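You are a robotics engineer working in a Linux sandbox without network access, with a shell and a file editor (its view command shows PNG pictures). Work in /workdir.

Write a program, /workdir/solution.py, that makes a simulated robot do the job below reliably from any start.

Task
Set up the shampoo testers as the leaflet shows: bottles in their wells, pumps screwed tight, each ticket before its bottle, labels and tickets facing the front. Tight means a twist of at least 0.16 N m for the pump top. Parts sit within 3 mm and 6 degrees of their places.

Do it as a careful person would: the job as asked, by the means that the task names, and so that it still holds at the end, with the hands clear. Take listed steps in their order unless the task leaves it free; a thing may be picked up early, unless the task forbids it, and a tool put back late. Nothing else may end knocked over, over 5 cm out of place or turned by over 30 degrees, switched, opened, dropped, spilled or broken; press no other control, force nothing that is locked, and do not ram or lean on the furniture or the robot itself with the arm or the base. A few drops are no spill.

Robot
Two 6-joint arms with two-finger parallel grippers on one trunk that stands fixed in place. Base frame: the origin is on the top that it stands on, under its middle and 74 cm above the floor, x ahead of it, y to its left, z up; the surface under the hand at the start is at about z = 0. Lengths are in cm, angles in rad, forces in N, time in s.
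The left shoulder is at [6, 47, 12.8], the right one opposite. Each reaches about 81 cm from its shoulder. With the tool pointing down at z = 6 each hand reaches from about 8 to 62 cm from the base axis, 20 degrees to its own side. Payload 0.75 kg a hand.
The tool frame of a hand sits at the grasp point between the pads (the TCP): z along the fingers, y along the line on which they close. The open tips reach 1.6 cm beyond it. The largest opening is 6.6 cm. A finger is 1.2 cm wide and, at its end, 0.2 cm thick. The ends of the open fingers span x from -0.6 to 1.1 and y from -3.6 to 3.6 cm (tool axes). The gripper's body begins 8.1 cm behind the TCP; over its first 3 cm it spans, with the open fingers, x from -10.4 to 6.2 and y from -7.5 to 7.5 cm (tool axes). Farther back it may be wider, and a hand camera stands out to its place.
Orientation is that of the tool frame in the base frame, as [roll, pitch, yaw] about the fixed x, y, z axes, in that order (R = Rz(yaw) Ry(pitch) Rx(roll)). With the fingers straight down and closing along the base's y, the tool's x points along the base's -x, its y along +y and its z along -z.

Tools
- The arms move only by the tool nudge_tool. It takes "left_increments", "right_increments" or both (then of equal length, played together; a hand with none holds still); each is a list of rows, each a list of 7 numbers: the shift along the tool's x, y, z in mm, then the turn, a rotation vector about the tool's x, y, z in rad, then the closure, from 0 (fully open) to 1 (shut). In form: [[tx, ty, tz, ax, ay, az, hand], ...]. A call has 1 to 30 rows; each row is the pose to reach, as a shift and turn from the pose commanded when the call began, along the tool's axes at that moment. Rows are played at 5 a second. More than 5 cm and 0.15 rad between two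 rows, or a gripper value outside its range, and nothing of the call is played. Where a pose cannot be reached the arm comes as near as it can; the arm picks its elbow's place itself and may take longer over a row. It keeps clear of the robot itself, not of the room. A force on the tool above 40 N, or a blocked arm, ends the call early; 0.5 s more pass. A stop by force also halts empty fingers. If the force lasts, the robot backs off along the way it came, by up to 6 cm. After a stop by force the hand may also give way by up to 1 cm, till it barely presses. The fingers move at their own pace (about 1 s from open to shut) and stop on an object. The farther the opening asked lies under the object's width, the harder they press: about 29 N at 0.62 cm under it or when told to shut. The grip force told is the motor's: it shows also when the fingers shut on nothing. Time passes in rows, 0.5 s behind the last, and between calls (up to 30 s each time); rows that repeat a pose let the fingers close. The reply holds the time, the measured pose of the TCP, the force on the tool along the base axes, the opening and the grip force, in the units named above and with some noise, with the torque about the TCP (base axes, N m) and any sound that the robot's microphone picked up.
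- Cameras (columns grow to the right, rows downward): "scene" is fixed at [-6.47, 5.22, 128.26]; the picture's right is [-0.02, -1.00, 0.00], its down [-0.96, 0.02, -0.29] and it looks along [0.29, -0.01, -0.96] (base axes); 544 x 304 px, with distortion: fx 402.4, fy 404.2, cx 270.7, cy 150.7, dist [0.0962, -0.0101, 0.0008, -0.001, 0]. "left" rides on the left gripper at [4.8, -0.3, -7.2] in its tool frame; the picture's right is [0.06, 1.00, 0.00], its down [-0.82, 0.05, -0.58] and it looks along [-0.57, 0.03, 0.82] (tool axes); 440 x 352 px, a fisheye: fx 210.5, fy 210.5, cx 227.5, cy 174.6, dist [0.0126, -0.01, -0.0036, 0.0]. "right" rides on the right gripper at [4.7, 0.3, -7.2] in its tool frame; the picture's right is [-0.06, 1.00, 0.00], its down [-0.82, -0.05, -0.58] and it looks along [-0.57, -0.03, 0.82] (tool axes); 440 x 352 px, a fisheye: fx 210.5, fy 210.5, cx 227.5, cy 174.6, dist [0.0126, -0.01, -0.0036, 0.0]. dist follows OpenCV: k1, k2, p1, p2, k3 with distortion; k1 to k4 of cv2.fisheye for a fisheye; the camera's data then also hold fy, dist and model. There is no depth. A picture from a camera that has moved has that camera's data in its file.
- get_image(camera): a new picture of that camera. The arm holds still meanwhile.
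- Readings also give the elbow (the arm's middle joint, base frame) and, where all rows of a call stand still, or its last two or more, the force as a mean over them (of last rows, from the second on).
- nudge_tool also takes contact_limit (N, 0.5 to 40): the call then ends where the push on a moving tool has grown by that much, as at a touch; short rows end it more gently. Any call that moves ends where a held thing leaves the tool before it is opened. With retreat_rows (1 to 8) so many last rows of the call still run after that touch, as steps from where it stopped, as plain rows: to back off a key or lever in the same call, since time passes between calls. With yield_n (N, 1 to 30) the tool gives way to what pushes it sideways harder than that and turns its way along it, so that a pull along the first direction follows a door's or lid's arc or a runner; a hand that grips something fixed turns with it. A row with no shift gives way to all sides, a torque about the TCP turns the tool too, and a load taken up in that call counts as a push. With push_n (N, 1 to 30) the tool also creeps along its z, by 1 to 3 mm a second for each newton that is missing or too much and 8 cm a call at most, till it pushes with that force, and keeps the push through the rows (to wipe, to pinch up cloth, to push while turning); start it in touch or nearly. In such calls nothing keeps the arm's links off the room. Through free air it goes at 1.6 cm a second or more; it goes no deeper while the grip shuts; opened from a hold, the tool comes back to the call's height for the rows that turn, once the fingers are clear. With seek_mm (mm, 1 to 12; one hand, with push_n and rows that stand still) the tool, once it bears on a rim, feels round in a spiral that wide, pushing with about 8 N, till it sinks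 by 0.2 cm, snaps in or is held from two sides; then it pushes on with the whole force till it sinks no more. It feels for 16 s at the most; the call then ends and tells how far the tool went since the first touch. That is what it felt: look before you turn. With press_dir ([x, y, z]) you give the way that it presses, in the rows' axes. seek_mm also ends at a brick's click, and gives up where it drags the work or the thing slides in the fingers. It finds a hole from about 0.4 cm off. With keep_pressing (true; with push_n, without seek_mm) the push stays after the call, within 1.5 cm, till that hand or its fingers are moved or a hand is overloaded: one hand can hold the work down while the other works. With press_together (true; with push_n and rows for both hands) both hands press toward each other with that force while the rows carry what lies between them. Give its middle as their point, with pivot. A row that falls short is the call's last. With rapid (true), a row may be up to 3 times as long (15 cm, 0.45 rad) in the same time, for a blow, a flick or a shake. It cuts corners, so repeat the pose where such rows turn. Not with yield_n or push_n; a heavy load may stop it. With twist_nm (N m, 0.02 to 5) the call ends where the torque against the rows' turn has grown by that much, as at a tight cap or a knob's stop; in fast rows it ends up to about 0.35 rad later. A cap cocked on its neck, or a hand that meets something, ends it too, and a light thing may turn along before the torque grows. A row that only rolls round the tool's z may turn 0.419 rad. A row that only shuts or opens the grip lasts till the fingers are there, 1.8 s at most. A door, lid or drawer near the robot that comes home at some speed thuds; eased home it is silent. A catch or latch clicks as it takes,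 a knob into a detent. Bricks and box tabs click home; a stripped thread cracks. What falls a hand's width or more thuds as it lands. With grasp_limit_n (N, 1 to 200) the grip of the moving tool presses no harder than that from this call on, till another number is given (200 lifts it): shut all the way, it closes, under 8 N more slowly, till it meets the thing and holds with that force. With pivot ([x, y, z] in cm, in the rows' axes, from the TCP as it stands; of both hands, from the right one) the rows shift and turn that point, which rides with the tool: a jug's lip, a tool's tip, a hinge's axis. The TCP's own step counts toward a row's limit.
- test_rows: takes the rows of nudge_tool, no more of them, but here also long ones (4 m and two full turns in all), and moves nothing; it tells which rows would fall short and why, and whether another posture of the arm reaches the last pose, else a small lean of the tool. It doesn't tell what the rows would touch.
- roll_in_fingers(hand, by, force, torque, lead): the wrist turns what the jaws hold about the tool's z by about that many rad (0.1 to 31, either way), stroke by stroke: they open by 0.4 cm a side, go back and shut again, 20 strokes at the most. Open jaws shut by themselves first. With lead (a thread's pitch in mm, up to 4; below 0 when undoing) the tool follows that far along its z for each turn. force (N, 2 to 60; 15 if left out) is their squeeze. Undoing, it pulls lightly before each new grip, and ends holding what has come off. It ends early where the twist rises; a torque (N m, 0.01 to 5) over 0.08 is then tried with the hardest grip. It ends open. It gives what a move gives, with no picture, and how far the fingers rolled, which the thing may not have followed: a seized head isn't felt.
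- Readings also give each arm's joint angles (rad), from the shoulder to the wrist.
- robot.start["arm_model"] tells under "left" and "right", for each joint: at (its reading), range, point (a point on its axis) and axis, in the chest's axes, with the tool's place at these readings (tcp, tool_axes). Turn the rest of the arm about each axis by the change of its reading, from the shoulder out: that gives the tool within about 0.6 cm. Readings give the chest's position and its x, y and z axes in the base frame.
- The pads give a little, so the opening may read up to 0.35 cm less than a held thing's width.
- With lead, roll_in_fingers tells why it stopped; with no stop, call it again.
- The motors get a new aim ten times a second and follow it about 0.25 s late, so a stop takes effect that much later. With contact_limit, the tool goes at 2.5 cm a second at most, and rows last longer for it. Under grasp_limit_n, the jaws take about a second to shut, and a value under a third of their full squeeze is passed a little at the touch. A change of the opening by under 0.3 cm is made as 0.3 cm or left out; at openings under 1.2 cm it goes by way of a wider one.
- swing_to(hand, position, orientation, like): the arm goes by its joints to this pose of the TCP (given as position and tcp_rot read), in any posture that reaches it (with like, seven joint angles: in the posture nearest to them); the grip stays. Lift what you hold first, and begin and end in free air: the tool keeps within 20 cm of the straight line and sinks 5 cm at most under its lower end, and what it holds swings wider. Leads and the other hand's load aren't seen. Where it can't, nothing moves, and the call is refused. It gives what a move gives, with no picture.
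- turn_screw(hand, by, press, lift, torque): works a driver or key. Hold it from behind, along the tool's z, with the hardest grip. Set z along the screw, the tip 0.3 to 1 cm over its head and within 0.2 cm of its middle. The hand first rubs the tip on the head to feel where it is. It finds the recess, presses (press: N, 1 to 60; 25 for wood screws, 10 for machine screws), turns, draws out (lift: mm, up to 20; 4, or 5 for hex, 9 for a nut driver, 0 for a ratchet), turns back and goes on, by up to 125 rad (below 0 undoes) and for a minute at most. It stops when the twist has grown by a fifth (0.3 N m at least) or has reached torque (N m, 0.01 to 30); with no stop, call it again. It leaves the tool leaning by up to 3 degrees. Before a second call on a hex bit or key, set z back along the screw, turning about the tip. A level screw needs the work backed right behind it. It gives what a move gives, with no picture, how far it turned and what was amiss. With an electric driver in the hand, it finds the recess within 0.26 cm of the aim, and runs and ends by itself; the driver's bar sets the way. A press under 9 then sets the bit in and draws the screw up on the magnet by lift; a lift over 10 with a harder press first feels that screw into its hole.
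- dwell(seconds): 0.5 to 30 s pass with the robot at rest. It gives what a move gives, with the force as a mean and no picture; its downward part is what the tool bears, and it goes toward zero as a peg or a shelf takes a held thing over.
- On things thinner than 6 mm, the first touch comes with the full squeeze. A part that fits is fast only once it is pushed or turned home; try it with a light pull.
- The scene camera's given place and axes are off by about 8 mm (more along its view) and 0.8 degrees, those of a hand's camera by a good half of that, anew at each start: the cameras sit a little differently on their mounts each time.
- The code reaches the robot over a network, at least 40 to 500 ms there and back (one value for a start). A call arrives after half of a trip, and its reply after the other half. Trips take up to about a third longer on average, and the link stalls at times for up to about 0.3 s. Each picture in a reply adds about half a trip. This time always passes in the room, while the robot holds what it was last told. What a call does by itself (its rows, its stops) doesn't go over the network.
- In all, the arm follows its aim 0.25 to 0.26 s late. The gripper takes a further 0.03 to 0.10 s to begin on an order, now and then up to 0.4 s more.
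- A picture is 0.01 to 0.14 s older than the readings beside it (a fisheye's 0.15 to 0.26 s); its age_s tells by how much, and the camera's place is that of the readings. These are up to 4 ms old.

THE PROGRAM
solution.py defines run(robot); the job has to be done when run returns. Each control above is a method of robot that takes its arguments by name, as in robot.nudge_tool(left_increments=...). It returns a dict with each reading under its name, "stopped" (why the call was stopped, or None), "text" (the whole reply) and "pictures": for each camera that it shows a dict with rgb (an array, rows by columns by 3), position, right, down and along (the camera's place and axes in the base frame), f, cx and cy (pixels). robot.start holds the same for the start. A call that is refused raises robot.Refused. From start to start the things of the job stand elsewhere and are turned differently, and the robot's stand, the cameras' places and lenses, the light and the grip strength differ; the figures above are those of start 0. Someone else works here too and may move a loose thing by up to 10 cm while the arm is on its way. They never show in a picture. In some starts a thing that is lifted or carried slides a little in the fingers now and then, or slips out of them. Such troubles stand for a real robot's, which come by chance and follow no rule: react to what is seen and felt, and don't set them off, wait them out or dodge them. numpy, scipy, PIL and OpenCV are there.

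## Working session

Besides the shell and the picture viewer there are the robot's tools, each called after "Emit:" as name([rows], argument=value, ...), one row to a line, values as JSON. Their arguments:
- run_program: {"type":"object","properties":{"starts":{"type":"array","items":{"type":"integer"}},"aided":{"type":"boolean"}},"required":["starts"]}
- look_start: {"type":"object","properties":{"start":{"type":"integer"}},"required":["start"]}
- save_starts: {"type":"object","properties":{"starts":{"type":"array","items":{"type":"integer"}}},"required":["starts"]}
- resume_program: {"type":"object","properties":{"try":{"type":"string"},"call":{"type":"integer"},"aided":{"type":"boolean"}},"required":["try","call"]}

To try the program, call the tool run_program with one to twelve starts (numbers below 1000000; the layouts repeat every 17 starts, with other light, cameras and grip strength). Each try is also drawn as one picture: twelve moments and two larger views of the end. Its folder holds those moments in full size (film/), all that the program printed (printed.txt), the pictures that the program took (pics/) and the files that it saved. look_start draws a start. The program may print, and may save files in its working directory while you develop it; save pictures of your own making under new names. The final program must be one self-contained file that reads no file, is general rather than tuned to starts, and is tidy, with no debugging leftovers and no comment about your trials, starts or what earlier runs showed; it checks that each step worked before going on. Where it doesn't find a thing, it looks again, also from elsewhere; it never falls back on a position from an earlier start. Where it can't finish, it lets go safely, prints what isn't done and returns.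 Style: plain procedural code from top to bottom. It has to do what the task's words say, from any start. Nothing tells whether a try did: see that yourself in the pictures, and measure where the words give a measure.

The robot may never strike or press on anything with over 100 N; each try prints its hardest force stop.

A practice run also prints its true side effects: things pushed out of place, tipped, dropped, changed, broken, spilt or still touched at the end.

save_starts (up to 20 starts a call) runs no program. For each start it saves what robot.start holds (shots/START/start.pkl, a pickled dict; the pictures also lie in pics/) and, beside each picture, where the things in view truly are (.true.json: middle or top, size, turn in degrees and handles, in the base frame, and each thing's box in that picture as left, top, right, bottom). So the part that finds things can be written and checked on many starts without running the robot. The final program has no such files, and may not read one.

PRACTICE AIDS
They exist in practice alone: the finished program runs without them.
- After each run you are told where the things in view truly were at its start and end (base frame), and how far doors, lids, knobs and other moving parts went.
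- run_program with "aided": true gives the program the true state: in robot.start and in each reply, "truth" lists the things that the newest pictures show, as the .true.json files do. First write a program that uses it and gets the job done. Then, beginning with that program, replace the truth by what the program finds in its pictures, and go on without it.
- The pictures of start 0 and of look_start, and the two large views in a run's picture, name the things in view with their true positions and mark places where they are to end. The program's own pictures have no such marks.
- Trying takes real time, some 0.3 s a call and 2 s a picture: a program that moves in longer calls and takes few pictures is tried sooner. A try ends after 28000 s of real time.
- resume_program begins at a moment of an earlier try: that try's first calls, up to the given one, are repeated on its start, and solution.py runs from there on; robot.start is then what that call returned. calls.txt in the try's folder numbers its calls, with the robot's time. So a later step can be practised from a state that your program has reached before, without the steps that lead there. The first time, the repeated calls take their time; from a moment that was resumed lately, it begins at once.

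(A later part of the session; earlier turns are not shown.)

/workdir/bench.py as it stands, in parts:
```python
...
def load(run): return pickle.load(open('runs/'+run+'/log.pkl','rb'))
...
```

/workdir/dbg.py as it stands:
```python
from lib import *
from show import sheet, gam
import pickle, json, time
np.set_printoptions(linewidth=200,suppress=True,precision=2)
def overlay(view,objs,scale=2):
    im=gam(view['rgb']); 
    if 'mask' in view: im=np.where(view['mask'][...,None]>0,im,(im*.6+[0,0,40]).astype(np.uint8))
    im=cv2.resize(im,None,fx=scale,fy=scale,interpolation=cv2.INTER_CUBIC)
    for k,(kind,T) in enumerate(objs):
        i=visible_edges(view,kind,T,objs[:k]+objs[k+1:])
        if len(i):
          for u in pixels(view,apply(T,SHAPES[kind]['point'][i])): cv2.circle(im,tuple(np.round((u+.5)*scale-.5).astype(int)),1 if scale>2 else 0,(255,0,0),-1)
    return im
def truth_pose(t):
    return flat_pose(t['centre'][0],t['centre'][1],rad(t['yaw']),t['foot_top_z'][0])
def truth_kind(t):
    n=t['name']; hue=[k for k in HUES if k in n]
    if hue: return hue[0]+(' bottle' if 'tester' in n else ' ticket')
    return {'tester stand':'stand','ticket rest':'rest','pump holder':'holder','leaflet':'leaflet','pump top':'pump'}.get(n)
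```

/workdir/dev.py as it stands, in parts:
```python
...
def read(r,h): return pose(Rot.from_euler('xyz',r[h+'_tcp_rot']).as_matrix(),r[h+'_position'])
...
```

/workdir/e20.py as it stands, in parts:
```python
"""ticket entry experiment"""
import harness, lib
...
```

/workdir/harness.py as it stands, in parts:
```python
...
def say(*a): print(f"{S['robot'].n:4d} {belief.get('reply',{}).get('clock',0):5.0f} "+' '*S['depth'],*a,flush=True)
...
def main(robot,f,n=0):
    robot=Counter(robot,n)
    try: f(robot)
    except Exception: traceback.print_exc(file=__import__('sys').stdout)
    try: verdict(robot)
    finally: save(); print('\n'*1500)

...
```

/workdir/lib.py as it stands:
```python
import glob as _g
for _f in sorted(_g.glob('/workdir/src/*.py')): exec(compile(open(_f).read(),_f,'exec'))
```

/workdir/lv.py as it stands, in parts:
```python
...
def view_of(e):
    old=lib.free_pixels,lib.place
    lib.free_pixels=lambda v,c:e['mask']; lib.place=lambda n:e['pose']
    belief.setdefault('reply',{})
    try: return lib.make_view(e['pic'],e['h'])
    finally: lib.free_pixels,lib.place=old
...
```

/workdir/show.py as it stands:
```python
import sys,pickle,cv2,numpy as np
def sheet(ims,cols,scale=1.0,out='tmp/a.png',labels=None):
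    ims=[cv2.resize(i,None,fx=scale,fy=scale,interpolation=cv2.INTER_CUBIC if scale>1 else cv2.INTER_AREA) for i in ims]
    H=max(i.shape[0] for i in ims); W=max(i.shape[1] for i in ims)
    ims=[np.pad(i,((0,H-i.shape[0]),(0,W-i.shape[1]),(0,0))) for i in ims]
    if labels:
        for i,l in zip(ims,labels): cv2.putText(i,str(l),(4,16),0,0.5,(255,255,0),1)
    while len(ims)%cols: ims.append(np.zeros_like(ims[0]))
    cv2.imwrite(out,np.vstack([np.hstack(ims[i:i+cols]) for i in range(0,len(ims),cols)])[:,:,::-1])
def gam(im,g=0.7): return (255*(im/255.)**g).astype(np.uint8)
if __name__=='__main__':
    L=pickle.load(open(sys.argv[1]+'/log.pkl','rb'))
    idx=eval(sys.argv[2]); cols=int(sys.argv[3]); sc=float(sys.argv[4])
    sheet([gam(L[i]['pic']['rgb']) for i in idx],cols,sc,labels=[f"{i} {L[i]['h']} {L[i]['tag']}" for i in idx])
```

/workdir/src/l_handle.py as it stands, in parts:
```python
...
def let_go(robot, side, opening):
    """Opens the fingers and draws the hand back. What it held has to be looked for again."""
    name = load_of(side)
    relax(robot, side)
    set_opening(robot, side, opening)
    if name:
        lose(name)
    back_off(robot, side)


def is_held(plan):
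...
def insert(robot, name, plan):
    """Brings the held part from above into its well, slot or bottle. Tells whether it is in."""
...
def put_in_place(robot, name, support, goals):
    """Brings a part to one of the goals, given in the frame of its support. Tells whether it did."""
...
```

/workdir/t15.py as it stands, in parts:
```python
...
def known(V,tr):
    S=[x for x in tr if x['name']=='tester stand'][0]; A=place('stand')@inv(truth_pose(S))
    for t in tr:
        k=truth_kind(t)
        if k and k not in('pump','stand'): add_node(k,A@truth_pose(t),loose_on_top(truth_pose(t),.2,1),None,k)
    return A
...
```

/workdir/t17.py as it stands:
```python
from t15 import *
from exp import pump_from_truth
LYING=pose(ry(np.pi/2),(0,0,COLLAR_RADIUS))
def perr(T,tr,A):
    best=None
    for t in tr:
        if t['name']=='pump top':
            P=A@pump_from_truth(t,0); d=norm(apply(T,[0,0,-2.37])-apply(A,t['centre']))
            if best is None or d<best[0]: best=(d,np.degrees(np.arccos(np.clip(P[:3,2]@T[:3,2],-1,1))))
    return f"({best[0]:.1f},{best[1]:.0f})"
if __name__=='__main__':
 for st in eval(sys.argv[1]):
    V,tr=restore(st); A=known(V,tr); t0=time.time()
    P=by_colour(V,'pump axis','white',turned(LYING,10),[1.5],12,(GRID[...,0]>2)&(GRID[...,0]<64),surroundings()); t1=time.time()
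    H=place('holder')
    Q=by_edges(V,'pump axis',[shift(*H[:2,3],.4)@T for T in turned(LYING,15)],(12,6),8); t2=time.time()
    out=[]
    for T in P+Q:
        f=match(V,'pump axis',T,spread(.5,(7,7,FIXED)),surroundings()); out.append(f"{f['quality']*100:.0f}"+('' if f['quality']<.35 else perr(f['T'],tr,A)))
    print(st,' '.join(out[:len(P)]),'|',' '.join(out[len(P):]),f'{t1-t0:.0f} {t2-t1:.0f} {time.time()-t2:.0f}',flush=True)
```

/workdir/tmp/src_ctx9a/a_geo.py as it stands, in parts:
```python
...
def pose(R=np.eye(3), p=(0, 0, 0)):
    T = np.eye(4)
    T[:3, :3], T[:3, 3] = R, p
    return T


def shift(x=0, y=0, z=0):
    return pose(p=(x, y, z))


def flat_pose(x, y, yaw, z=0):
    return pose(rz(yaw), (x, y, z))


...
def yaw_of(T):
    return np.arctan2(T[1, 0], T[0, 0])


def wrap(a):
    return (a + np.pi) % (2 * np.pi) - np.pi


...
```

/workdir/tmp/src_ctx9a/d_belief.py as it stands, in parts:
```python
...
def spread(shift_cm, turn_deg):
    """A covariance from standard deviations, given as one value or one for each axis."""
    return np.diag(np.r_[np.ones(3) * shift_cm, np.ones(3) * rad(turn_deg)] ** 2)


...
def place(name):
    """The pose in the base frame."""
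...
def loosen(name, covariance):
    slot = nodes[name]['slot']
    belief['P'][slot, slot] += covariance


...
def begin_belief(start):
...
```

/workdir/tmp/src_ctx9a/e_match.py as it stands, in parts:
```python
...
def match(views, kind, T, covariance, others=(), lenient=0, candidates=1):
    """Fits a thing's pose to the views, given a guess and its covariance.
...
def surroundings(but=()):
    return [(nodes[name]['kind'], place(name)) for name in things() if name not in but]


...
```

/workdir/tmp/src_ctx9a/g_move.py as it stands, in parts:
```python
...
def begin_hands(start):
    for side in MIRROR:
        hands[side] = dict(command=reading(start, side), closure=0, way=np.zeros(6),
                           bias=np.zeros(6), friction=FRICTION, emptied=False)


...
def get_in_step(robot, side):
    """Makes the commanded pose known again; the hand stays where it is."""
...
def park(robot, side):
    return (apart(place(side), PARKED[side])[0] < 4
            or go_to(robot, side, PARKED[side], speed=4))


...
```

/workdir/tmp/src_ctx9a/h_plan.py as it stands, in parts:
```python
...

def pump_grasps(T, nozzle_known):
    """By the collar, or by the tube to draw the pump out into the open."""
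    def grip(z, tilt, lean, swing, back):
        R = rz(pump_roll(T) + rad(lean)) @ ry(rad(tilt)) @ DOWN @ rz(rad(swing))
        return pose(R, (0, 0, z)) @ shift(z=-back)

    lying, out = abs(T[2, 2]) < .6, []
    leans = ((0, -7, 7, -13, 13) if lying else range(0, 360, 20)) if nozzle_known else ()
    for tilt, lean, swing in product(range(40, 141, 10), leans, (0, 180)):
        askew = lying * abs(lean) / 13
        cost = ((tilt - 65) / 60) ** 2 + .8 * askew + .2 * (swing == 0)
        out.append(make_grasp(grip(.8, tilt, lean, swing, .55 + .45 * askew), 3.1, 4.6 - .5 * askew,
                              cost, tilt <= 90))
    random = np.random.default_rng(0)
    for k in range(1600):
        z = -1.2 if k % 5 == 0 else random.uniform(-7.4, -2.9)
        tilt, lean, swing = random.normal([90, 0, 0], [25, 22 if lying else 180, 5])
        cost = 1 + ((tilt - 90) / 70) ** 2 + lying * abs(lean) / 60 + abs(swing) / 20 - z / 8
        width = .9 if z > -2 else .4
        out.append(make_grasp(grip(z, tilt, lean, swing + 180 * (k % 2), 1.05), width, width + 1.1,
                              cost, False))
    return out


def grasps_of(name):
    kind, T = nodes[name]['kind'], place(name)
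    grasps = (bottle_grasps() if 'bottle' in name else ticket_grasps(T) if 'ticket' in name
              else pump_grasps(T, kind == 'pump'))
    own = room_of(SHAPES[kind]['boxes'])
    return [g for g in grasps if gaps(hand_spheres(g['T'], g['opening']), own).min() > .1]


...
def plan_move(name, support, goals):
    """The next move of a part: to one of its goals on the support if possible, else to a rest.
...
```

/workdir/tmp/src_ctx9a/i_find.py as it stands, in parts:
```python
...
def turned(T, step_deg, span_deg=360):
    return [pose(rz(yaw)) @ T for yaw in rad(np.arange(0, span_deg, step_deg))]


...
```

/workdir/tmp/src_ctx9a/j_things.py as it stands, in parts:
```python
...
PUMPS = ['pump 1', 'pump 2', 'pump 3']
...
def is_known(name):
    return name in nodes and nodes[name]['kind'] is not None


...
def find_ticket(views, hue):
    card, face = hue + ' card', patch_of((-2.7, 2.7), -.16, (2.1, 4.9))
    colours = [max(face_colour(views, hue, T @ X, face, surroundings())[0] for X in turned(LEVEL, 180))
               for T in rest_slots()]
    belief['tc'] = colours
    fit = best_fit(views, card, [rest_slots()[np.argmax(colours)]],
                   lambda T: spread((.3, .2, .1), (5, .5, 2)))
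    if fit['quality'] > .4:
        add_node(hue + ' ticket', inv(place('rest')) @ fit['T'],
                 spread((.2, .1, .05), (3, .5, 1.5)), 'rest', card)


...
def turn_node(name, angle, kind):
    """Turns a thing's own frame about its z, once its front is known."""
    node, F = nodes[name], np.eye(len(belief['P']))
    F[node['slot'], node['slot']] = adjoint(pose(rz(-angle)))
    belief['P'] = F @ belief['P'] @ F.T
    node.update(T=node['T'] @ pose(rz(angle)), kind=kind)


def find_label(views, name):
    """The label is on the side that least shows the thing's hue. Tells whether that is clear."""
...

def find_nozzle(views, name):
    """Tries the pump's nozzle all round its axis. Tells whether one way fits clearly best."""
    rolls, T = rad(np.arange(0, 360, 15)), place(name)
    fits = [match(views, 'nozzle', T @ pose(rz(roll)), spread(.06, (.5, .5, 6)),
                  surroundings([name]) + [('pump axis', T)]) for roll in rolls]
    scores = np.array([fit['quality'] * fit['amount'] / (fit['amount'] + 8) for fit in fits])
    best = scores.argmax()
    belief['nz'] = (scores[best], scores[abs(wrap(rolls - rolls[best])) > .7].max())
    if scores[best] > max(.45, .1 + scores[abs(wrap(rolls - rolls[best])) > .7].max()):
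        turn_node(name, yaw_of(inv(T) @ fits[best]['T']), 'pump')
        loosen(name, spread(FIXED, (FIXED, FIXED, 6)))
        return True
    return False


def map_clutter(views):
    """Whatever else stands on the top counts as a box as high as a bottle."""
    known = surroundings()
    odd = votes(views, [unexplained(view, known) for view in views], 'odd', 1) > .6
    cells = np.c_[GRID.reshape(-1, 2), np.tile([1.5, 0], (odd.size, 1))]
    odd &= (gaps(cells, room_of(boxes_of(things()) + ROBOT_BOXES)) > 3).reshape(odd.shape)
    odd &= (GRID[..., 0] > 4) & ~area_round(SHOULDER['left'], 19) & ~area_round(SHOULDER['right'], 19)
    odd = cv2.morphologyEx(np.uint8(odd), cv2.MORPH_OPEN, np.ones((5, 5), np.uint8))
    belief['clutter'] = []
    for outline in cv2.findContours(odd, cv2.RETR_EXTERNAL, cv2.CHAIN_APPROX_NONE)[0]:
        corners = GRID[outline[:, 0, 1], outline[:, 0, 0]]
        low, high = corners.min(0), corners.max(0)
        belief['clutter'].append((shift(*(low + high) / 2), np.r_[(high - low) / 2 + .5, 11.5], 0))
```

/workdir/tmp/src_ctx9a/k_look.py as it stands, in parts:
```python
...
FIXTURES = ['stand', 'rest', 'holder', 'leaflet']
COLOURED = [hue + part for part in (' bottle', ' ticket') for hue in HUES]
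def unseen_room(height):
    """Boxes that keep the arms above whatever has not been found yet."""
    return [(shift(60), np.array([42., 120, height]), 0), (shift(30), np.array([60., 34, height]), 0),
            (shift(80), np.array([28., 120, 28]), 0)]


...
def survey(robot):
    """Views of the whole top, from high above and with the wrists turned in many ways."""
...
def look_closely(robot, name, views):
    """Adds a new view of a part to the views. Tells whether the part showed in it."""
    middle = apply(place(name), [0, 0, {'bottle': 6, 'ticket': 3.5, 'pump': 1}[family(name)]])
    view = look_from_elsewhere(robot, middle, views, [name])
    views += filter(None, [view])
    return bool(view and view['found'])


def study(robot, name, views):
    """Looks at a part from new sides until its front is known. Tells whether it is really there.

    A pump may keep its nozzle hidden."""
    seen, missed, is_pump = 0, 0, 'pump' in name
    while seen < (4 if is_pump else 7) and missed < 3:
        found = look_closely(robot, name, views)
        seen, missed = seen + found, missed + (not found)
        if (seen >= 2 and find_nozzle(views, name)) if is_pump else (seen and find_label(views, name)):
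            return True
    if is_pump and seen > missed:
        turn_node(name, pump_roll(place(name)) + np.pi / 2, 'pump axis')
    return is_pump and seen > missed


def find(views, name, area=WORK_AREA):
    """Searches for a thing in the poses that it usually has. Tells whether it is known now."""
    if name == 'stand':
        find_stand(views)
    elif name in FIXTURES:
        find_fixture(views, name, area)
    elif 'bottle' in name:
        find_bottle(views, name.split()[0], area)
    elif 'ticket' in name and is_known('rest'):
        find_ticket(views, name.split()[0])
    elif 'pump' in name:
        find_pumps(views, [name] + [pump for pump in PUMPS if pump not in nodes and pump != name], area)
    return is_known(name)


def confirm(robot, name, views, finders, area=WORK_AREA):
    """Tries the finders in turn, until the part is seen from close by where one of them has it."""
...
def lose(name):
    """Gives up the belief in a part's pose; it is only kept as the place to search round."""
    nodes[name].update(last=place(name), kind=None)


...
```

View /workdir/tmp/a.png

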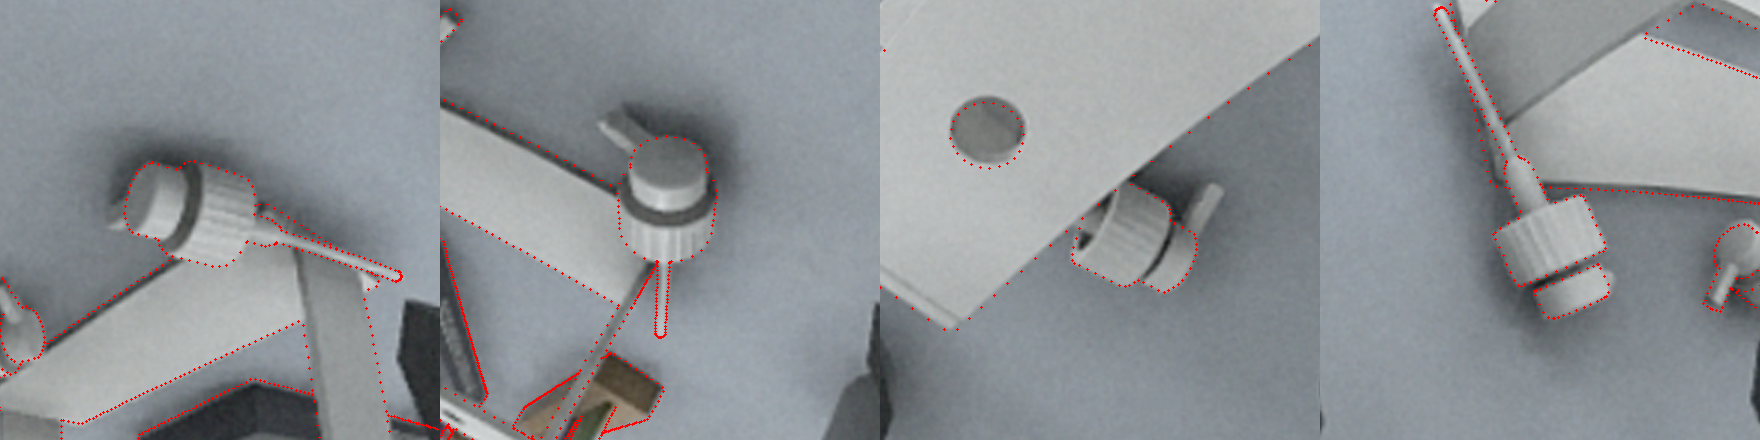

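```bash
cd /workdir && cat lv.py; cat > t38.py <<'E'
from dbg import *
import lib,glob,re,sys,os
from lv import *
def nozzle_scores(views,name,lenient,damp=8):
    rolls, T = rad(np.arange(0, 360, 15)), place(name)
    fits = [match(views, 'nozzle', T @ pose(rz(roll)), spread(.06, (.5, .5, 6)), surroundings([name]) + [('pump axis', T)],lenient) for roll in rolls]
    return rolls,np.array([fit['quality'] for fit in fits]),np.array([fit['amount'] for fit in fits])
out=[]
for d in sorted(glob.glob('runs/04[0-5]_start*')+glob.glob('runs/03[6-9]_start*')):
    cps=sorted(glob.glob(d+'/cp_[0-9]*.pkl'),key=lambda p:int(re.findall(r'cp_(\d+)',p)[0]))
    txt=open(d+'/printed.txt').read()
    if not cps or 'study pump 1' not in txt or not os.path.exists(d+'/log.pkl'): continue
    n,a,b,c,extra=pickle.load(open(cps[0],'rb')); nodes.clear(); nodes.update(a); belief.clear(); belief.update(b)
    L=pickle.load(open(d+'/log.pkl','rb'))
    for name in PUMPS:
        idx=[int(m[0]) for m in re.findall(r'look#(\d+) .*(%s):'%name,txt) if int(L[int(m[0])]['tag'])<=n]
        if not idx or not is_known(name): continue
        views=[view_of(L[i]) for i in idx]
        R=[nozzle_scores(views,name,l) for l in (0,.6)]
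        out.append((d,name,nodes[name]['kind'],len(idx),place(name),R))
        line=''
        for rolls,q,am in R:
            s=q*am/(am+8); k=s.argmax(); line+=f" | {np.degrees(wrap(rolls[k])):5.0f} {s[k]:.2f} {s[abs(wrap(rolls-rolls[k]))>.7].max():.2f} am{am[k]:.0f}"
        print(d[5:],name[-1],nodes[name]['kind'][5:],len(idx),f"nz{-place(name)[2,1]:.2f}",line,flush=True)
pickle.dump(out,open('tmp/nozzles.pkl','wb'))
E
```

```text
"""views and things from a run's log"""
import lib,sys
from dbg import *
def view_of(e):
    old=lib.free_pixels,lib.place
    lib.free_pixels=lambda v,c:e['mask']; lib.place=lambda n:e['pose']
    belief.setdefault('reply',{})
    try: return lib.make_view(e['pic'],e['h'])
    finally: lib.free_pixels,lib.place=old
def things_of(e):
    nodes.clear(); belief.update(P=np.zeros((0,0)),clutter=[],failed=[]); k=0
    for kind,T in e['objs']:
        n=kind.replace('body','bottle').replace('card','ticket')
        if 'pump' in kind: k+=1; n=f'pump {k+3}'
        add_node(n,T,spread(.05,.3),None,kind)
def load_log(run): return pickle.load(open(f'/workdir/runs/{run}/log.pkl','rb'))
```

```bash
cd /workdir && time python t38.py 2>&1 | tail -70
```

```text
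036_start37 1  2 nz-0.41  |     0 0.21 0.14 am7 |   -15 0.28 0.14 am6
036_start37 2  2 nz0.59  |    15 0.32 0.16 am19 |     0 0.27 0.20 am17
036_start37 3  2 nz-0.37  |     0 0.45 0.23 am9 |     0 0.45 0.33 am9
036_start38 1  2 nz-0.38  |     0 0.61 0.27 am18 |     0 0.61 0.28 am18
036_start38 2  2 nz-0.22  |     0 0.48 0.25 am20 |   -15 0.58 0.31 am18
036_start39 1  2 nz-0.33  |     0 0.38 0.14 am17 |     0 0.49 0.23 am17
036_start39 2  2 nz-0.24  |   -15 0.41 0.40 am15 |   -15 0.42 0.41 am15
036_start39 3  3 nz-0.43  |   -15 0.53 0.37 am32 |     0 0.58 0.40 am33
036_start40 2  2 nz-0.41  |     0 0.67 0.23 am22 |     0 0.67 0.26 am22
036_start40 3  2 nz-0.18  |   -15 0.25 0.14 am11 |     0 0.31 0.23 am16
036_start41 1  2 nz-0.41  |  -135 0.22 0.22 am7 |     0 0.47 0.20 am18
036_start41 2  2 nz-0.32  |     0 0.60 0.21 am17 |     0 0.60 0.24 am17
036_start41 3  2 nz-0.30  |     0 0.35 0.17 am11 |     0 0.35 0.28 am11
036_start42 1  3 nz-0.31  |     0 0.65 0.26 am30 |     0 0.72 0.36 am30
036_start42 2  2 nz-0.34  |     0 0.55 0.22 am20 |     0 0.61 0.28 am20
036_start42 3  4 nz-0.36  |     0 0.41 0.18 am24 |     0 0.51 0.25 am24
039_start43 1  2 nz0.63  |     0 0.41 0.16 am15 |     0 0.52 0.23 am15
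039_start43 2  2 nz-0.25  |     0 0.62 0.28 am24 |     0 0.60 0.33 am24
039_start43 3  2 nz-0.51  |     0 0.43 0.20 am24 |     0 0.49 0.28 am24
039_start44 1  2 nz-0.35  |     0 0.35 0.18 am10 |     0 0.40 0.24 am10
039_start44 2  2 nz-0.18  |    15 0.44 0.15 am23 |    15 0.50 0.26 am23
039_start44 3  2 nz0.20  |     0 0.63 0.15 am19 |     0 0.63 0.23 am19
039_start45 1 axis 4 nz1.00  |  -120 0.45 0.27 am42 |  -120 0.50 0.40 am42
039_start45 2 axis 4 nz1.00  |  -105 0.37 0.14 am28 |   -90 0.33 0.27 am34
039_start45 3 axis 4 nz1.00  |   -90 0.24 0.20 am36 |    45 0.29 0.26 am34
039_start46 1  2 nz-0.41  |     0 0.31 0.25 am10 |     0 0.45 0.30 am10
039_start46 2  2 nz0.11  |   135 0.21 0.17 am14 |     0 0.48 0.32 am12
039_start46 3  2 nz-0.33  |     0 0.49 0.22 am16 |     0 0.51 0.30 am16
039_start47 1  2 nz-0.37  |     0 0.66 0.29 am18 |     0 0.66 0.38 am18
039_start47 2  2 nz-0.35  |     0 0.59 0.19 am21 |     0 0.64 0.35 am21
039_start47 3  2 nz-0.60  |   135 0.26 0.25 am16 |   150 0.30 0.26 am16
039_start48 1  2 nz-0.29  |     0 0.36 0.17 am12 |   -15 0.33 0.23 am10
039_start48 2  2 nz-0.29  |     0 0.64 0.16 am17 |     0 0.64 0.25 am17
039_start48 3  4 nz-0.35  |   -15 0.63 0.25 am35 |   -15 0.63 0.34 am35
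039_start49 1  3 nz-0.41  |     0 0.65 0.20 am24 |     0 0.65 0.32 am24
039_start49 2  2 nz-0.34  |     0 0.51 0.26 am22 |     0 0.63 0.40 am22
039_start49 3  2 nz-0.14  |   -15 0.49 0.30 am25 |     0 0.51 0.35 am26
039_start50 1  3 nz-0.30  |     0 0.34 0.21 am24 |   -15 0.49 0.23 am22
039_start50 2  2 nz-0.38  |     0 0.56 0.17 am19 |     0 0.60 0.23 am19
039_start50 3  2 nz-0.64  |     0 0.19 0.18 am10 |     0 0.30 0.20 am8
045_start51 1  2 nz-0.56  |     0 0.59 0.27 am12 |     0 0.59 0.37 am12
045_start51 2  3 nz-0.33  |     0 0.51 0.21 am35 |     0 0.60 0.30 am35
045_start51 3  2 nz-0.41  |     0 0.54 0.33 am24 |     0 0.54 0.33 am24
045_start52 1  2 nz-0.27  |     0 0.32 0.21 am21 |     0 0.35 0.20 am21
045_start52 2  2 nz-0.33  |   -15 0.49 0.32 am13 |   -15 0.51 0.32 am13
045_start52 3  2 nz-0.21  |   -15 0.47 0.17 am12 |   -15 0.47 0.24 am12
045_start53 1  2 nz-0.36  |     0 0.56 0.26 am25 |     0 0.56 0.33 am25
045_start53 2  2 nz-0.11  |   -15 0.31 0.14 am15 |     0 0.45 0.14 am15
045_start53 3 axis 5 nz1.00  |  -105 0.16 0.14 am25 |  -120 0.44 0.15 am19
045_start54 1  3 nz-0.17  |   -15 0.48 0.16 am11 |   -15 0.48 0.19 am11
045_start54 2 axis 4 nz0.99  |   -60 0.63 0.30 am44 |   -60 0.64 0.31 am44
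045_start54 3  2 nz-0.41  |     0 0.60 0.41 am20 |     0 0.60 0.32 am20
045_start56 1  2 nz-0.35  |     0 0.43 0.22 am9 |     0 0.47 0.27 am9
045_start56 2  2 nz-0.24  |   -15 0.33 0.19 am12 |   -15 0.33 0.28 am12
045_start56 3  2 nz-0.20  |   -15 0.56 0.47 am21 |   -15 0.59 0.47 am21
045_start58 1  2 nz-0.36  |     0 0.49 0.27 am21 |     0 0.61 0.31 am21
045_start58 2  2 nz-0.18  |   -15 0.38 0.13 am9 |   -15 0.33 0.14 am10
045_start58 3 axis 4 nz1.00  |  -105 0.49 0.33 am29 |  -105 0.54 0.45 am29
045_start59 1  2 nz-0.39  |    15 0.67 0.27 am24 |     0 0.69 0.26 am24
045_start59 2  2 nz-0.34  |     0 0.69 0.29 am23 |     0 0.71 0.41 am24
045_start59 3 axis 4 nz1.00  |   120 0.18 0.13 am35 |  -105 0.26 0.19 am15
045_start60 1  3 nz0.60  |     0 0.36 0.19 am21 |     0 0.37 0.23 am20
045_start60 2  2 nz-0.24  |   -15 0.45 0.28 am24 |   -15 0.50 0.38 am24
045_start60 3  2 nz-0.41  |    15 0.58 0.38 am22 |    15 0.58 0.47 am22
045_start61 1  2 nz-0.32  |     0 0.23 0.22 am6 |   120 0.26 0.25 am21
045_start61 2  3 nz-0.26  |     0 0.60 0.26 am22 |     0 0.63 0.34 am22
045_start61 3  2 nz0.20  |     0 0.68 0.16 am24 |     0 0.71 0.28 am24
045_start62 1  2 nz-0.23  |     0 0.50 0.33 am22 |     0 0.54 0.41 am22
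045_start62 2  2 nz-0.36  |     0 0.34 0.19 am8 |     0 0.34 0.18 am8
045_start62 3 axis 4 nz1.00  |    45 0.29 0.19 am38 |    75 0.34 0.29 am41
real	2m42.185s
user	2m35.996s
sys	0m1.804s
```

```bash
cd /workdir && ls runs/045_start58/pics | head -40 | tr '\n' ' '; cat runs/045_start58/pics/001_left.json; head -12 runs/045_start58/calls.txt; cat t20.py sv.py
```

```text
000_left.json 000_left.png 000_right.json 000_right.png 000_scene.json 000_scene.png 009_left.json 009_left.png 013_left.json 013_left.png 017_left.json 017_left.png 021_left.json 021_left.png 025_left.json 025_left.png 029_left.json 029_left.png 035_right.json 035_right.png 039_right.json 039_right.png 043_right.json 043_right.png 047_right.json 047_right.png 051_right.json 051_right.png 055_right.json 055_right.png 059_scene.json 059_scene.png 063_left.json 063_left.png 067_left.json 067_left.png 071_left.json 071_left.png 074_left.json 074_left.png 1 0.9 s swing_to
2 3.5 s nudge_tool
3 4.5 s swing_to
4 7.3 s nudge_tool
5 13.4 s nudge_tool
6 14.7 s dwell
7 15.0 s get_image
8 18.4 s nudge_tool
9 19.7 s dwell
10 20.0 s get_image
11 25.4 s nudge_tool
12 26.6 s dwell
from t17 import *
ims=[]
for st in eval(sys.argv[1]):
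    s,L,tr=load(st); begin_belief(s); V=views_of(L); t0=time.time(); out=[]
    T={truth_kind(t):t for t in tr}
    find_stand(V)
    for n in ('rest','holder','leaflet'): find_fixture(V,n)
    out.append(str([n for n in ('stand','rest','holder','leaflet') if not is_known(n)])+''.join(h[0] for h in read_leaflet(V) or 'N')+'%.1f %.1f'%belief['lf'])
    for h in HUES: find_bottle(V,h); find_ticket(V,h)
    for n in [h+k for k in (' bottle',' ticket') for h in HUES]:
        ok=find_label(V,n); e=rel_err(place(n),T[n],tr); bad=abs(wrap(yaw_of(place(n))-rad(T[n]['yaw'])))>.1
        out.append(''.join(f'{9*p:.0f}' for p in sorted(belief['plain']))+('?' if not ok else 'WRONG'+e if bad else ''))
    belief['pq']=[]; find_pumps(V,PUMPS) if len(sys.argv)>2 else 0; A=place('stand')@inv(truth_pose(T['stand']))
    for n,q in zip(PUMPS,belief['pq']):
        ok=find_nozzle(V,n); out.append(f"{q*100:.0f}{perr(place(n),tr,A)} {belief['nz'][0]*100:.0f}/{belief['nz'][1]*100:.0f}"+(f" r{np.degrees(wrap(pump_roll(place(n))+np.pi/2)):.0f}" if ok else '?'))
    map_clutter(V)
    print(st,'|'.join(out),round(time.time()-t0),flush=True)
    if len(sys.argv)>2: pickle.dump((nodes,belief,V,tr),open(f'tmp/found{st}.pkl','wb'))
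from dbg import *
import glob
def load(st):
    s,L=pickle.load(open(sorted(glob.glob(f'/workdir/runs/02[4-9]_start{st}/survey.pkl'))[-1],'rb'))
    seen={}
    for e in L:
        for t in e['truth']: seen[(t['name'],tuple(np.round(t['centre'],0)))]=t
    return s,L,list(seen.values())cat: runs/045_start58/pics/001_left.json: No such file or directory
```

```bash
cd /workdir && python - <<'E'
p='src/k_look.py'; s=open(p).read()
a=s.index("def study("); b=s.index("def find(")
s=s[:a]+'''def study(robot, name, views):
    """Looks at a part from new sides until its front is known. Tells whether it is really there."""
    seen = missed = 0
    while seen < 7 and missed < 3:
        found = look_closely(robot, name, views)
        seen, missed = seen + found, missed + (not found)
        if (seen >= 2 and find_nozzle(views, name, seen >= 4) if 'pump' in name
                else seen and find_label(views, name)):
            return True
    return False


'''+s[b:]
open(p,'w').write(s)
p='src/j_things.py'; s=open(p).read()
a=s.index("def find_nozzle("); b=s.index("def map_clutter(")
s=s[:a]+'''def find_nozzle(views, name, settle_for_best):
    """Tries the pump's nozzle all round its axis. Tells whether one way was clear, or taken."""
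    rolls, T = rad(np.arange(0, 360, 15)), place(name)
    fits = [match(views, 'nozzle', T @ pose(rz(roll)), spread(.06, (.5, .5, 6)),
                  surroundings([name]) + [('pump axis', T)], .6) for roll in rolls]
    on_its_tip = abs((T[2, 0] * np.sin(rolls) - T[2, 1] * np.cos(rolls)) + .33) < .2
    scores = .1 * on_its_tip + [fit['quality'] * fit['amount'] / (fit['amount'] + 8) for fit in fits]
    best = scores.argmax()
    rival = scores[abs(wrap(rolls - rolls[best])) > .7].max()
    belief['nz'] = (scores[best], rival)
    if settle_for_best or scores[best] > max(.5, rival + .12):
        turn_node(name, yaw_of(inv(T) @ fits[best].get('T', T)), 'pump')
        loosen(name, spread(FIXED, (FIXED, FIXED, 6)))
        return True
    return False


'''+s[b:]
s=s.replace("""                   lambda T: spread((.3, .2, .1), (5, .5, 2)))
    if fit['quality'] > .4:""","""                   lambda T: spread((.3, .2, .1), (5, .5, 2)))
    belief['tq'] = fit['quality']
    if fit['quality'] > .4:""")
open(p,'w').write(s)
p='src/h_plan.py'; s=open(p).read()
s=s.replace("def pump_grasps(T, nozzle_known):","def pump_grasps(T):")
s=s.replace("""    leans = ((0, -7, 7, -13, 13) if lying else range(0, 360, 20)) if nozzle_known else ()
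""","""    leans = (0, -7, 7, -13, 13) if lying else range(0, 360, 20)
""").replace("else pump_grasps(T, kind == 'pump'))","else pump_grasps(T))")
open(p,'w').write(s)
p='src/l_handle.py'; s=open(p).read()
s=s.replace("""        lose(name)
    elif nodes[name]['kind'] == 'pump axis' and not study(robot, name, []):
        lose(name)
""","""        lose(name)
""")
open(p,'w').write(s)
E
cat > e21.py <<'E'
"""ticket entry experiment"""
import harness, lib
from harness import *
def f(robot):
    begin_belief(robot.start); begin_hands(robot.start); belief['clutter']=unseen_room(12)
    for side in MIRROR: get_in_step(robot,side); park(robot,side)
    views=survey(robot); lib.find(views,'stand'); [lib.find(views,n) for n in FIXTURES[1:]+COLOURED[:3]]
    pickle.dump((nodes,belief,[{k:v[k] for k in('rgb','f','fy','cx','cy','dist','model','pose','mask','camera')} for v in views]),open('views.pkl','wb'))
    for n in COLOURED[3:]: lib.find(views,n); say(np.array(belief['tc']),belief['tq'])
    lib.find(views,PUMPS[0]); map_clutter(views)
    for n in COLOURED[3:]: confirm(robot,n,views,[find,find])
    del views[:]
    for k,h in enumerate(HUES):
        name=h+' ticket'
        if not is_known(name): continue
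        home=flat_pose(0,0,np.round(yaw_of(nodes[name]['T'])/np.pi)*np.pi); home[:3,3]=[np.round(nodes[name]['T'][0,3]/7.5)*7.5,0,REST_FLOOR]
        goal=[shift((k-1)*9.5,SLOT_Y,SLOT_FLOOR)]
        lib.put_in_place(robot,name,'stand',goal); lib.put_in_place(robot,name,'rest',[home]); lib.put_in_place(robot,name,'stand',goal)
    for side in MIRROR: park(robot,side)
E
cat > solution.py <<'E'
import sys; sys.path.insert(0,'/workdir')
import harness, e21
def run(robot): harness.main(robot, e21.f)
E
python - <<'E'
import pickle,sys
from lib import *
n,a,b,c,extra=pickle.load(open('runs/045_start58/cp_491.pkl','rb')); nodes.update(a); belief.update(b); hands.update(c)
turn_node('pump 3',rad(-105),'pump')
p=plan_move('pump 3','almond bottle',turned(shift(z=SEATED),15)); print(p and (p['side'],p['cost'],p['final']))
E
```

```text
('right', np.float64(2.3335365451234393), True)
```

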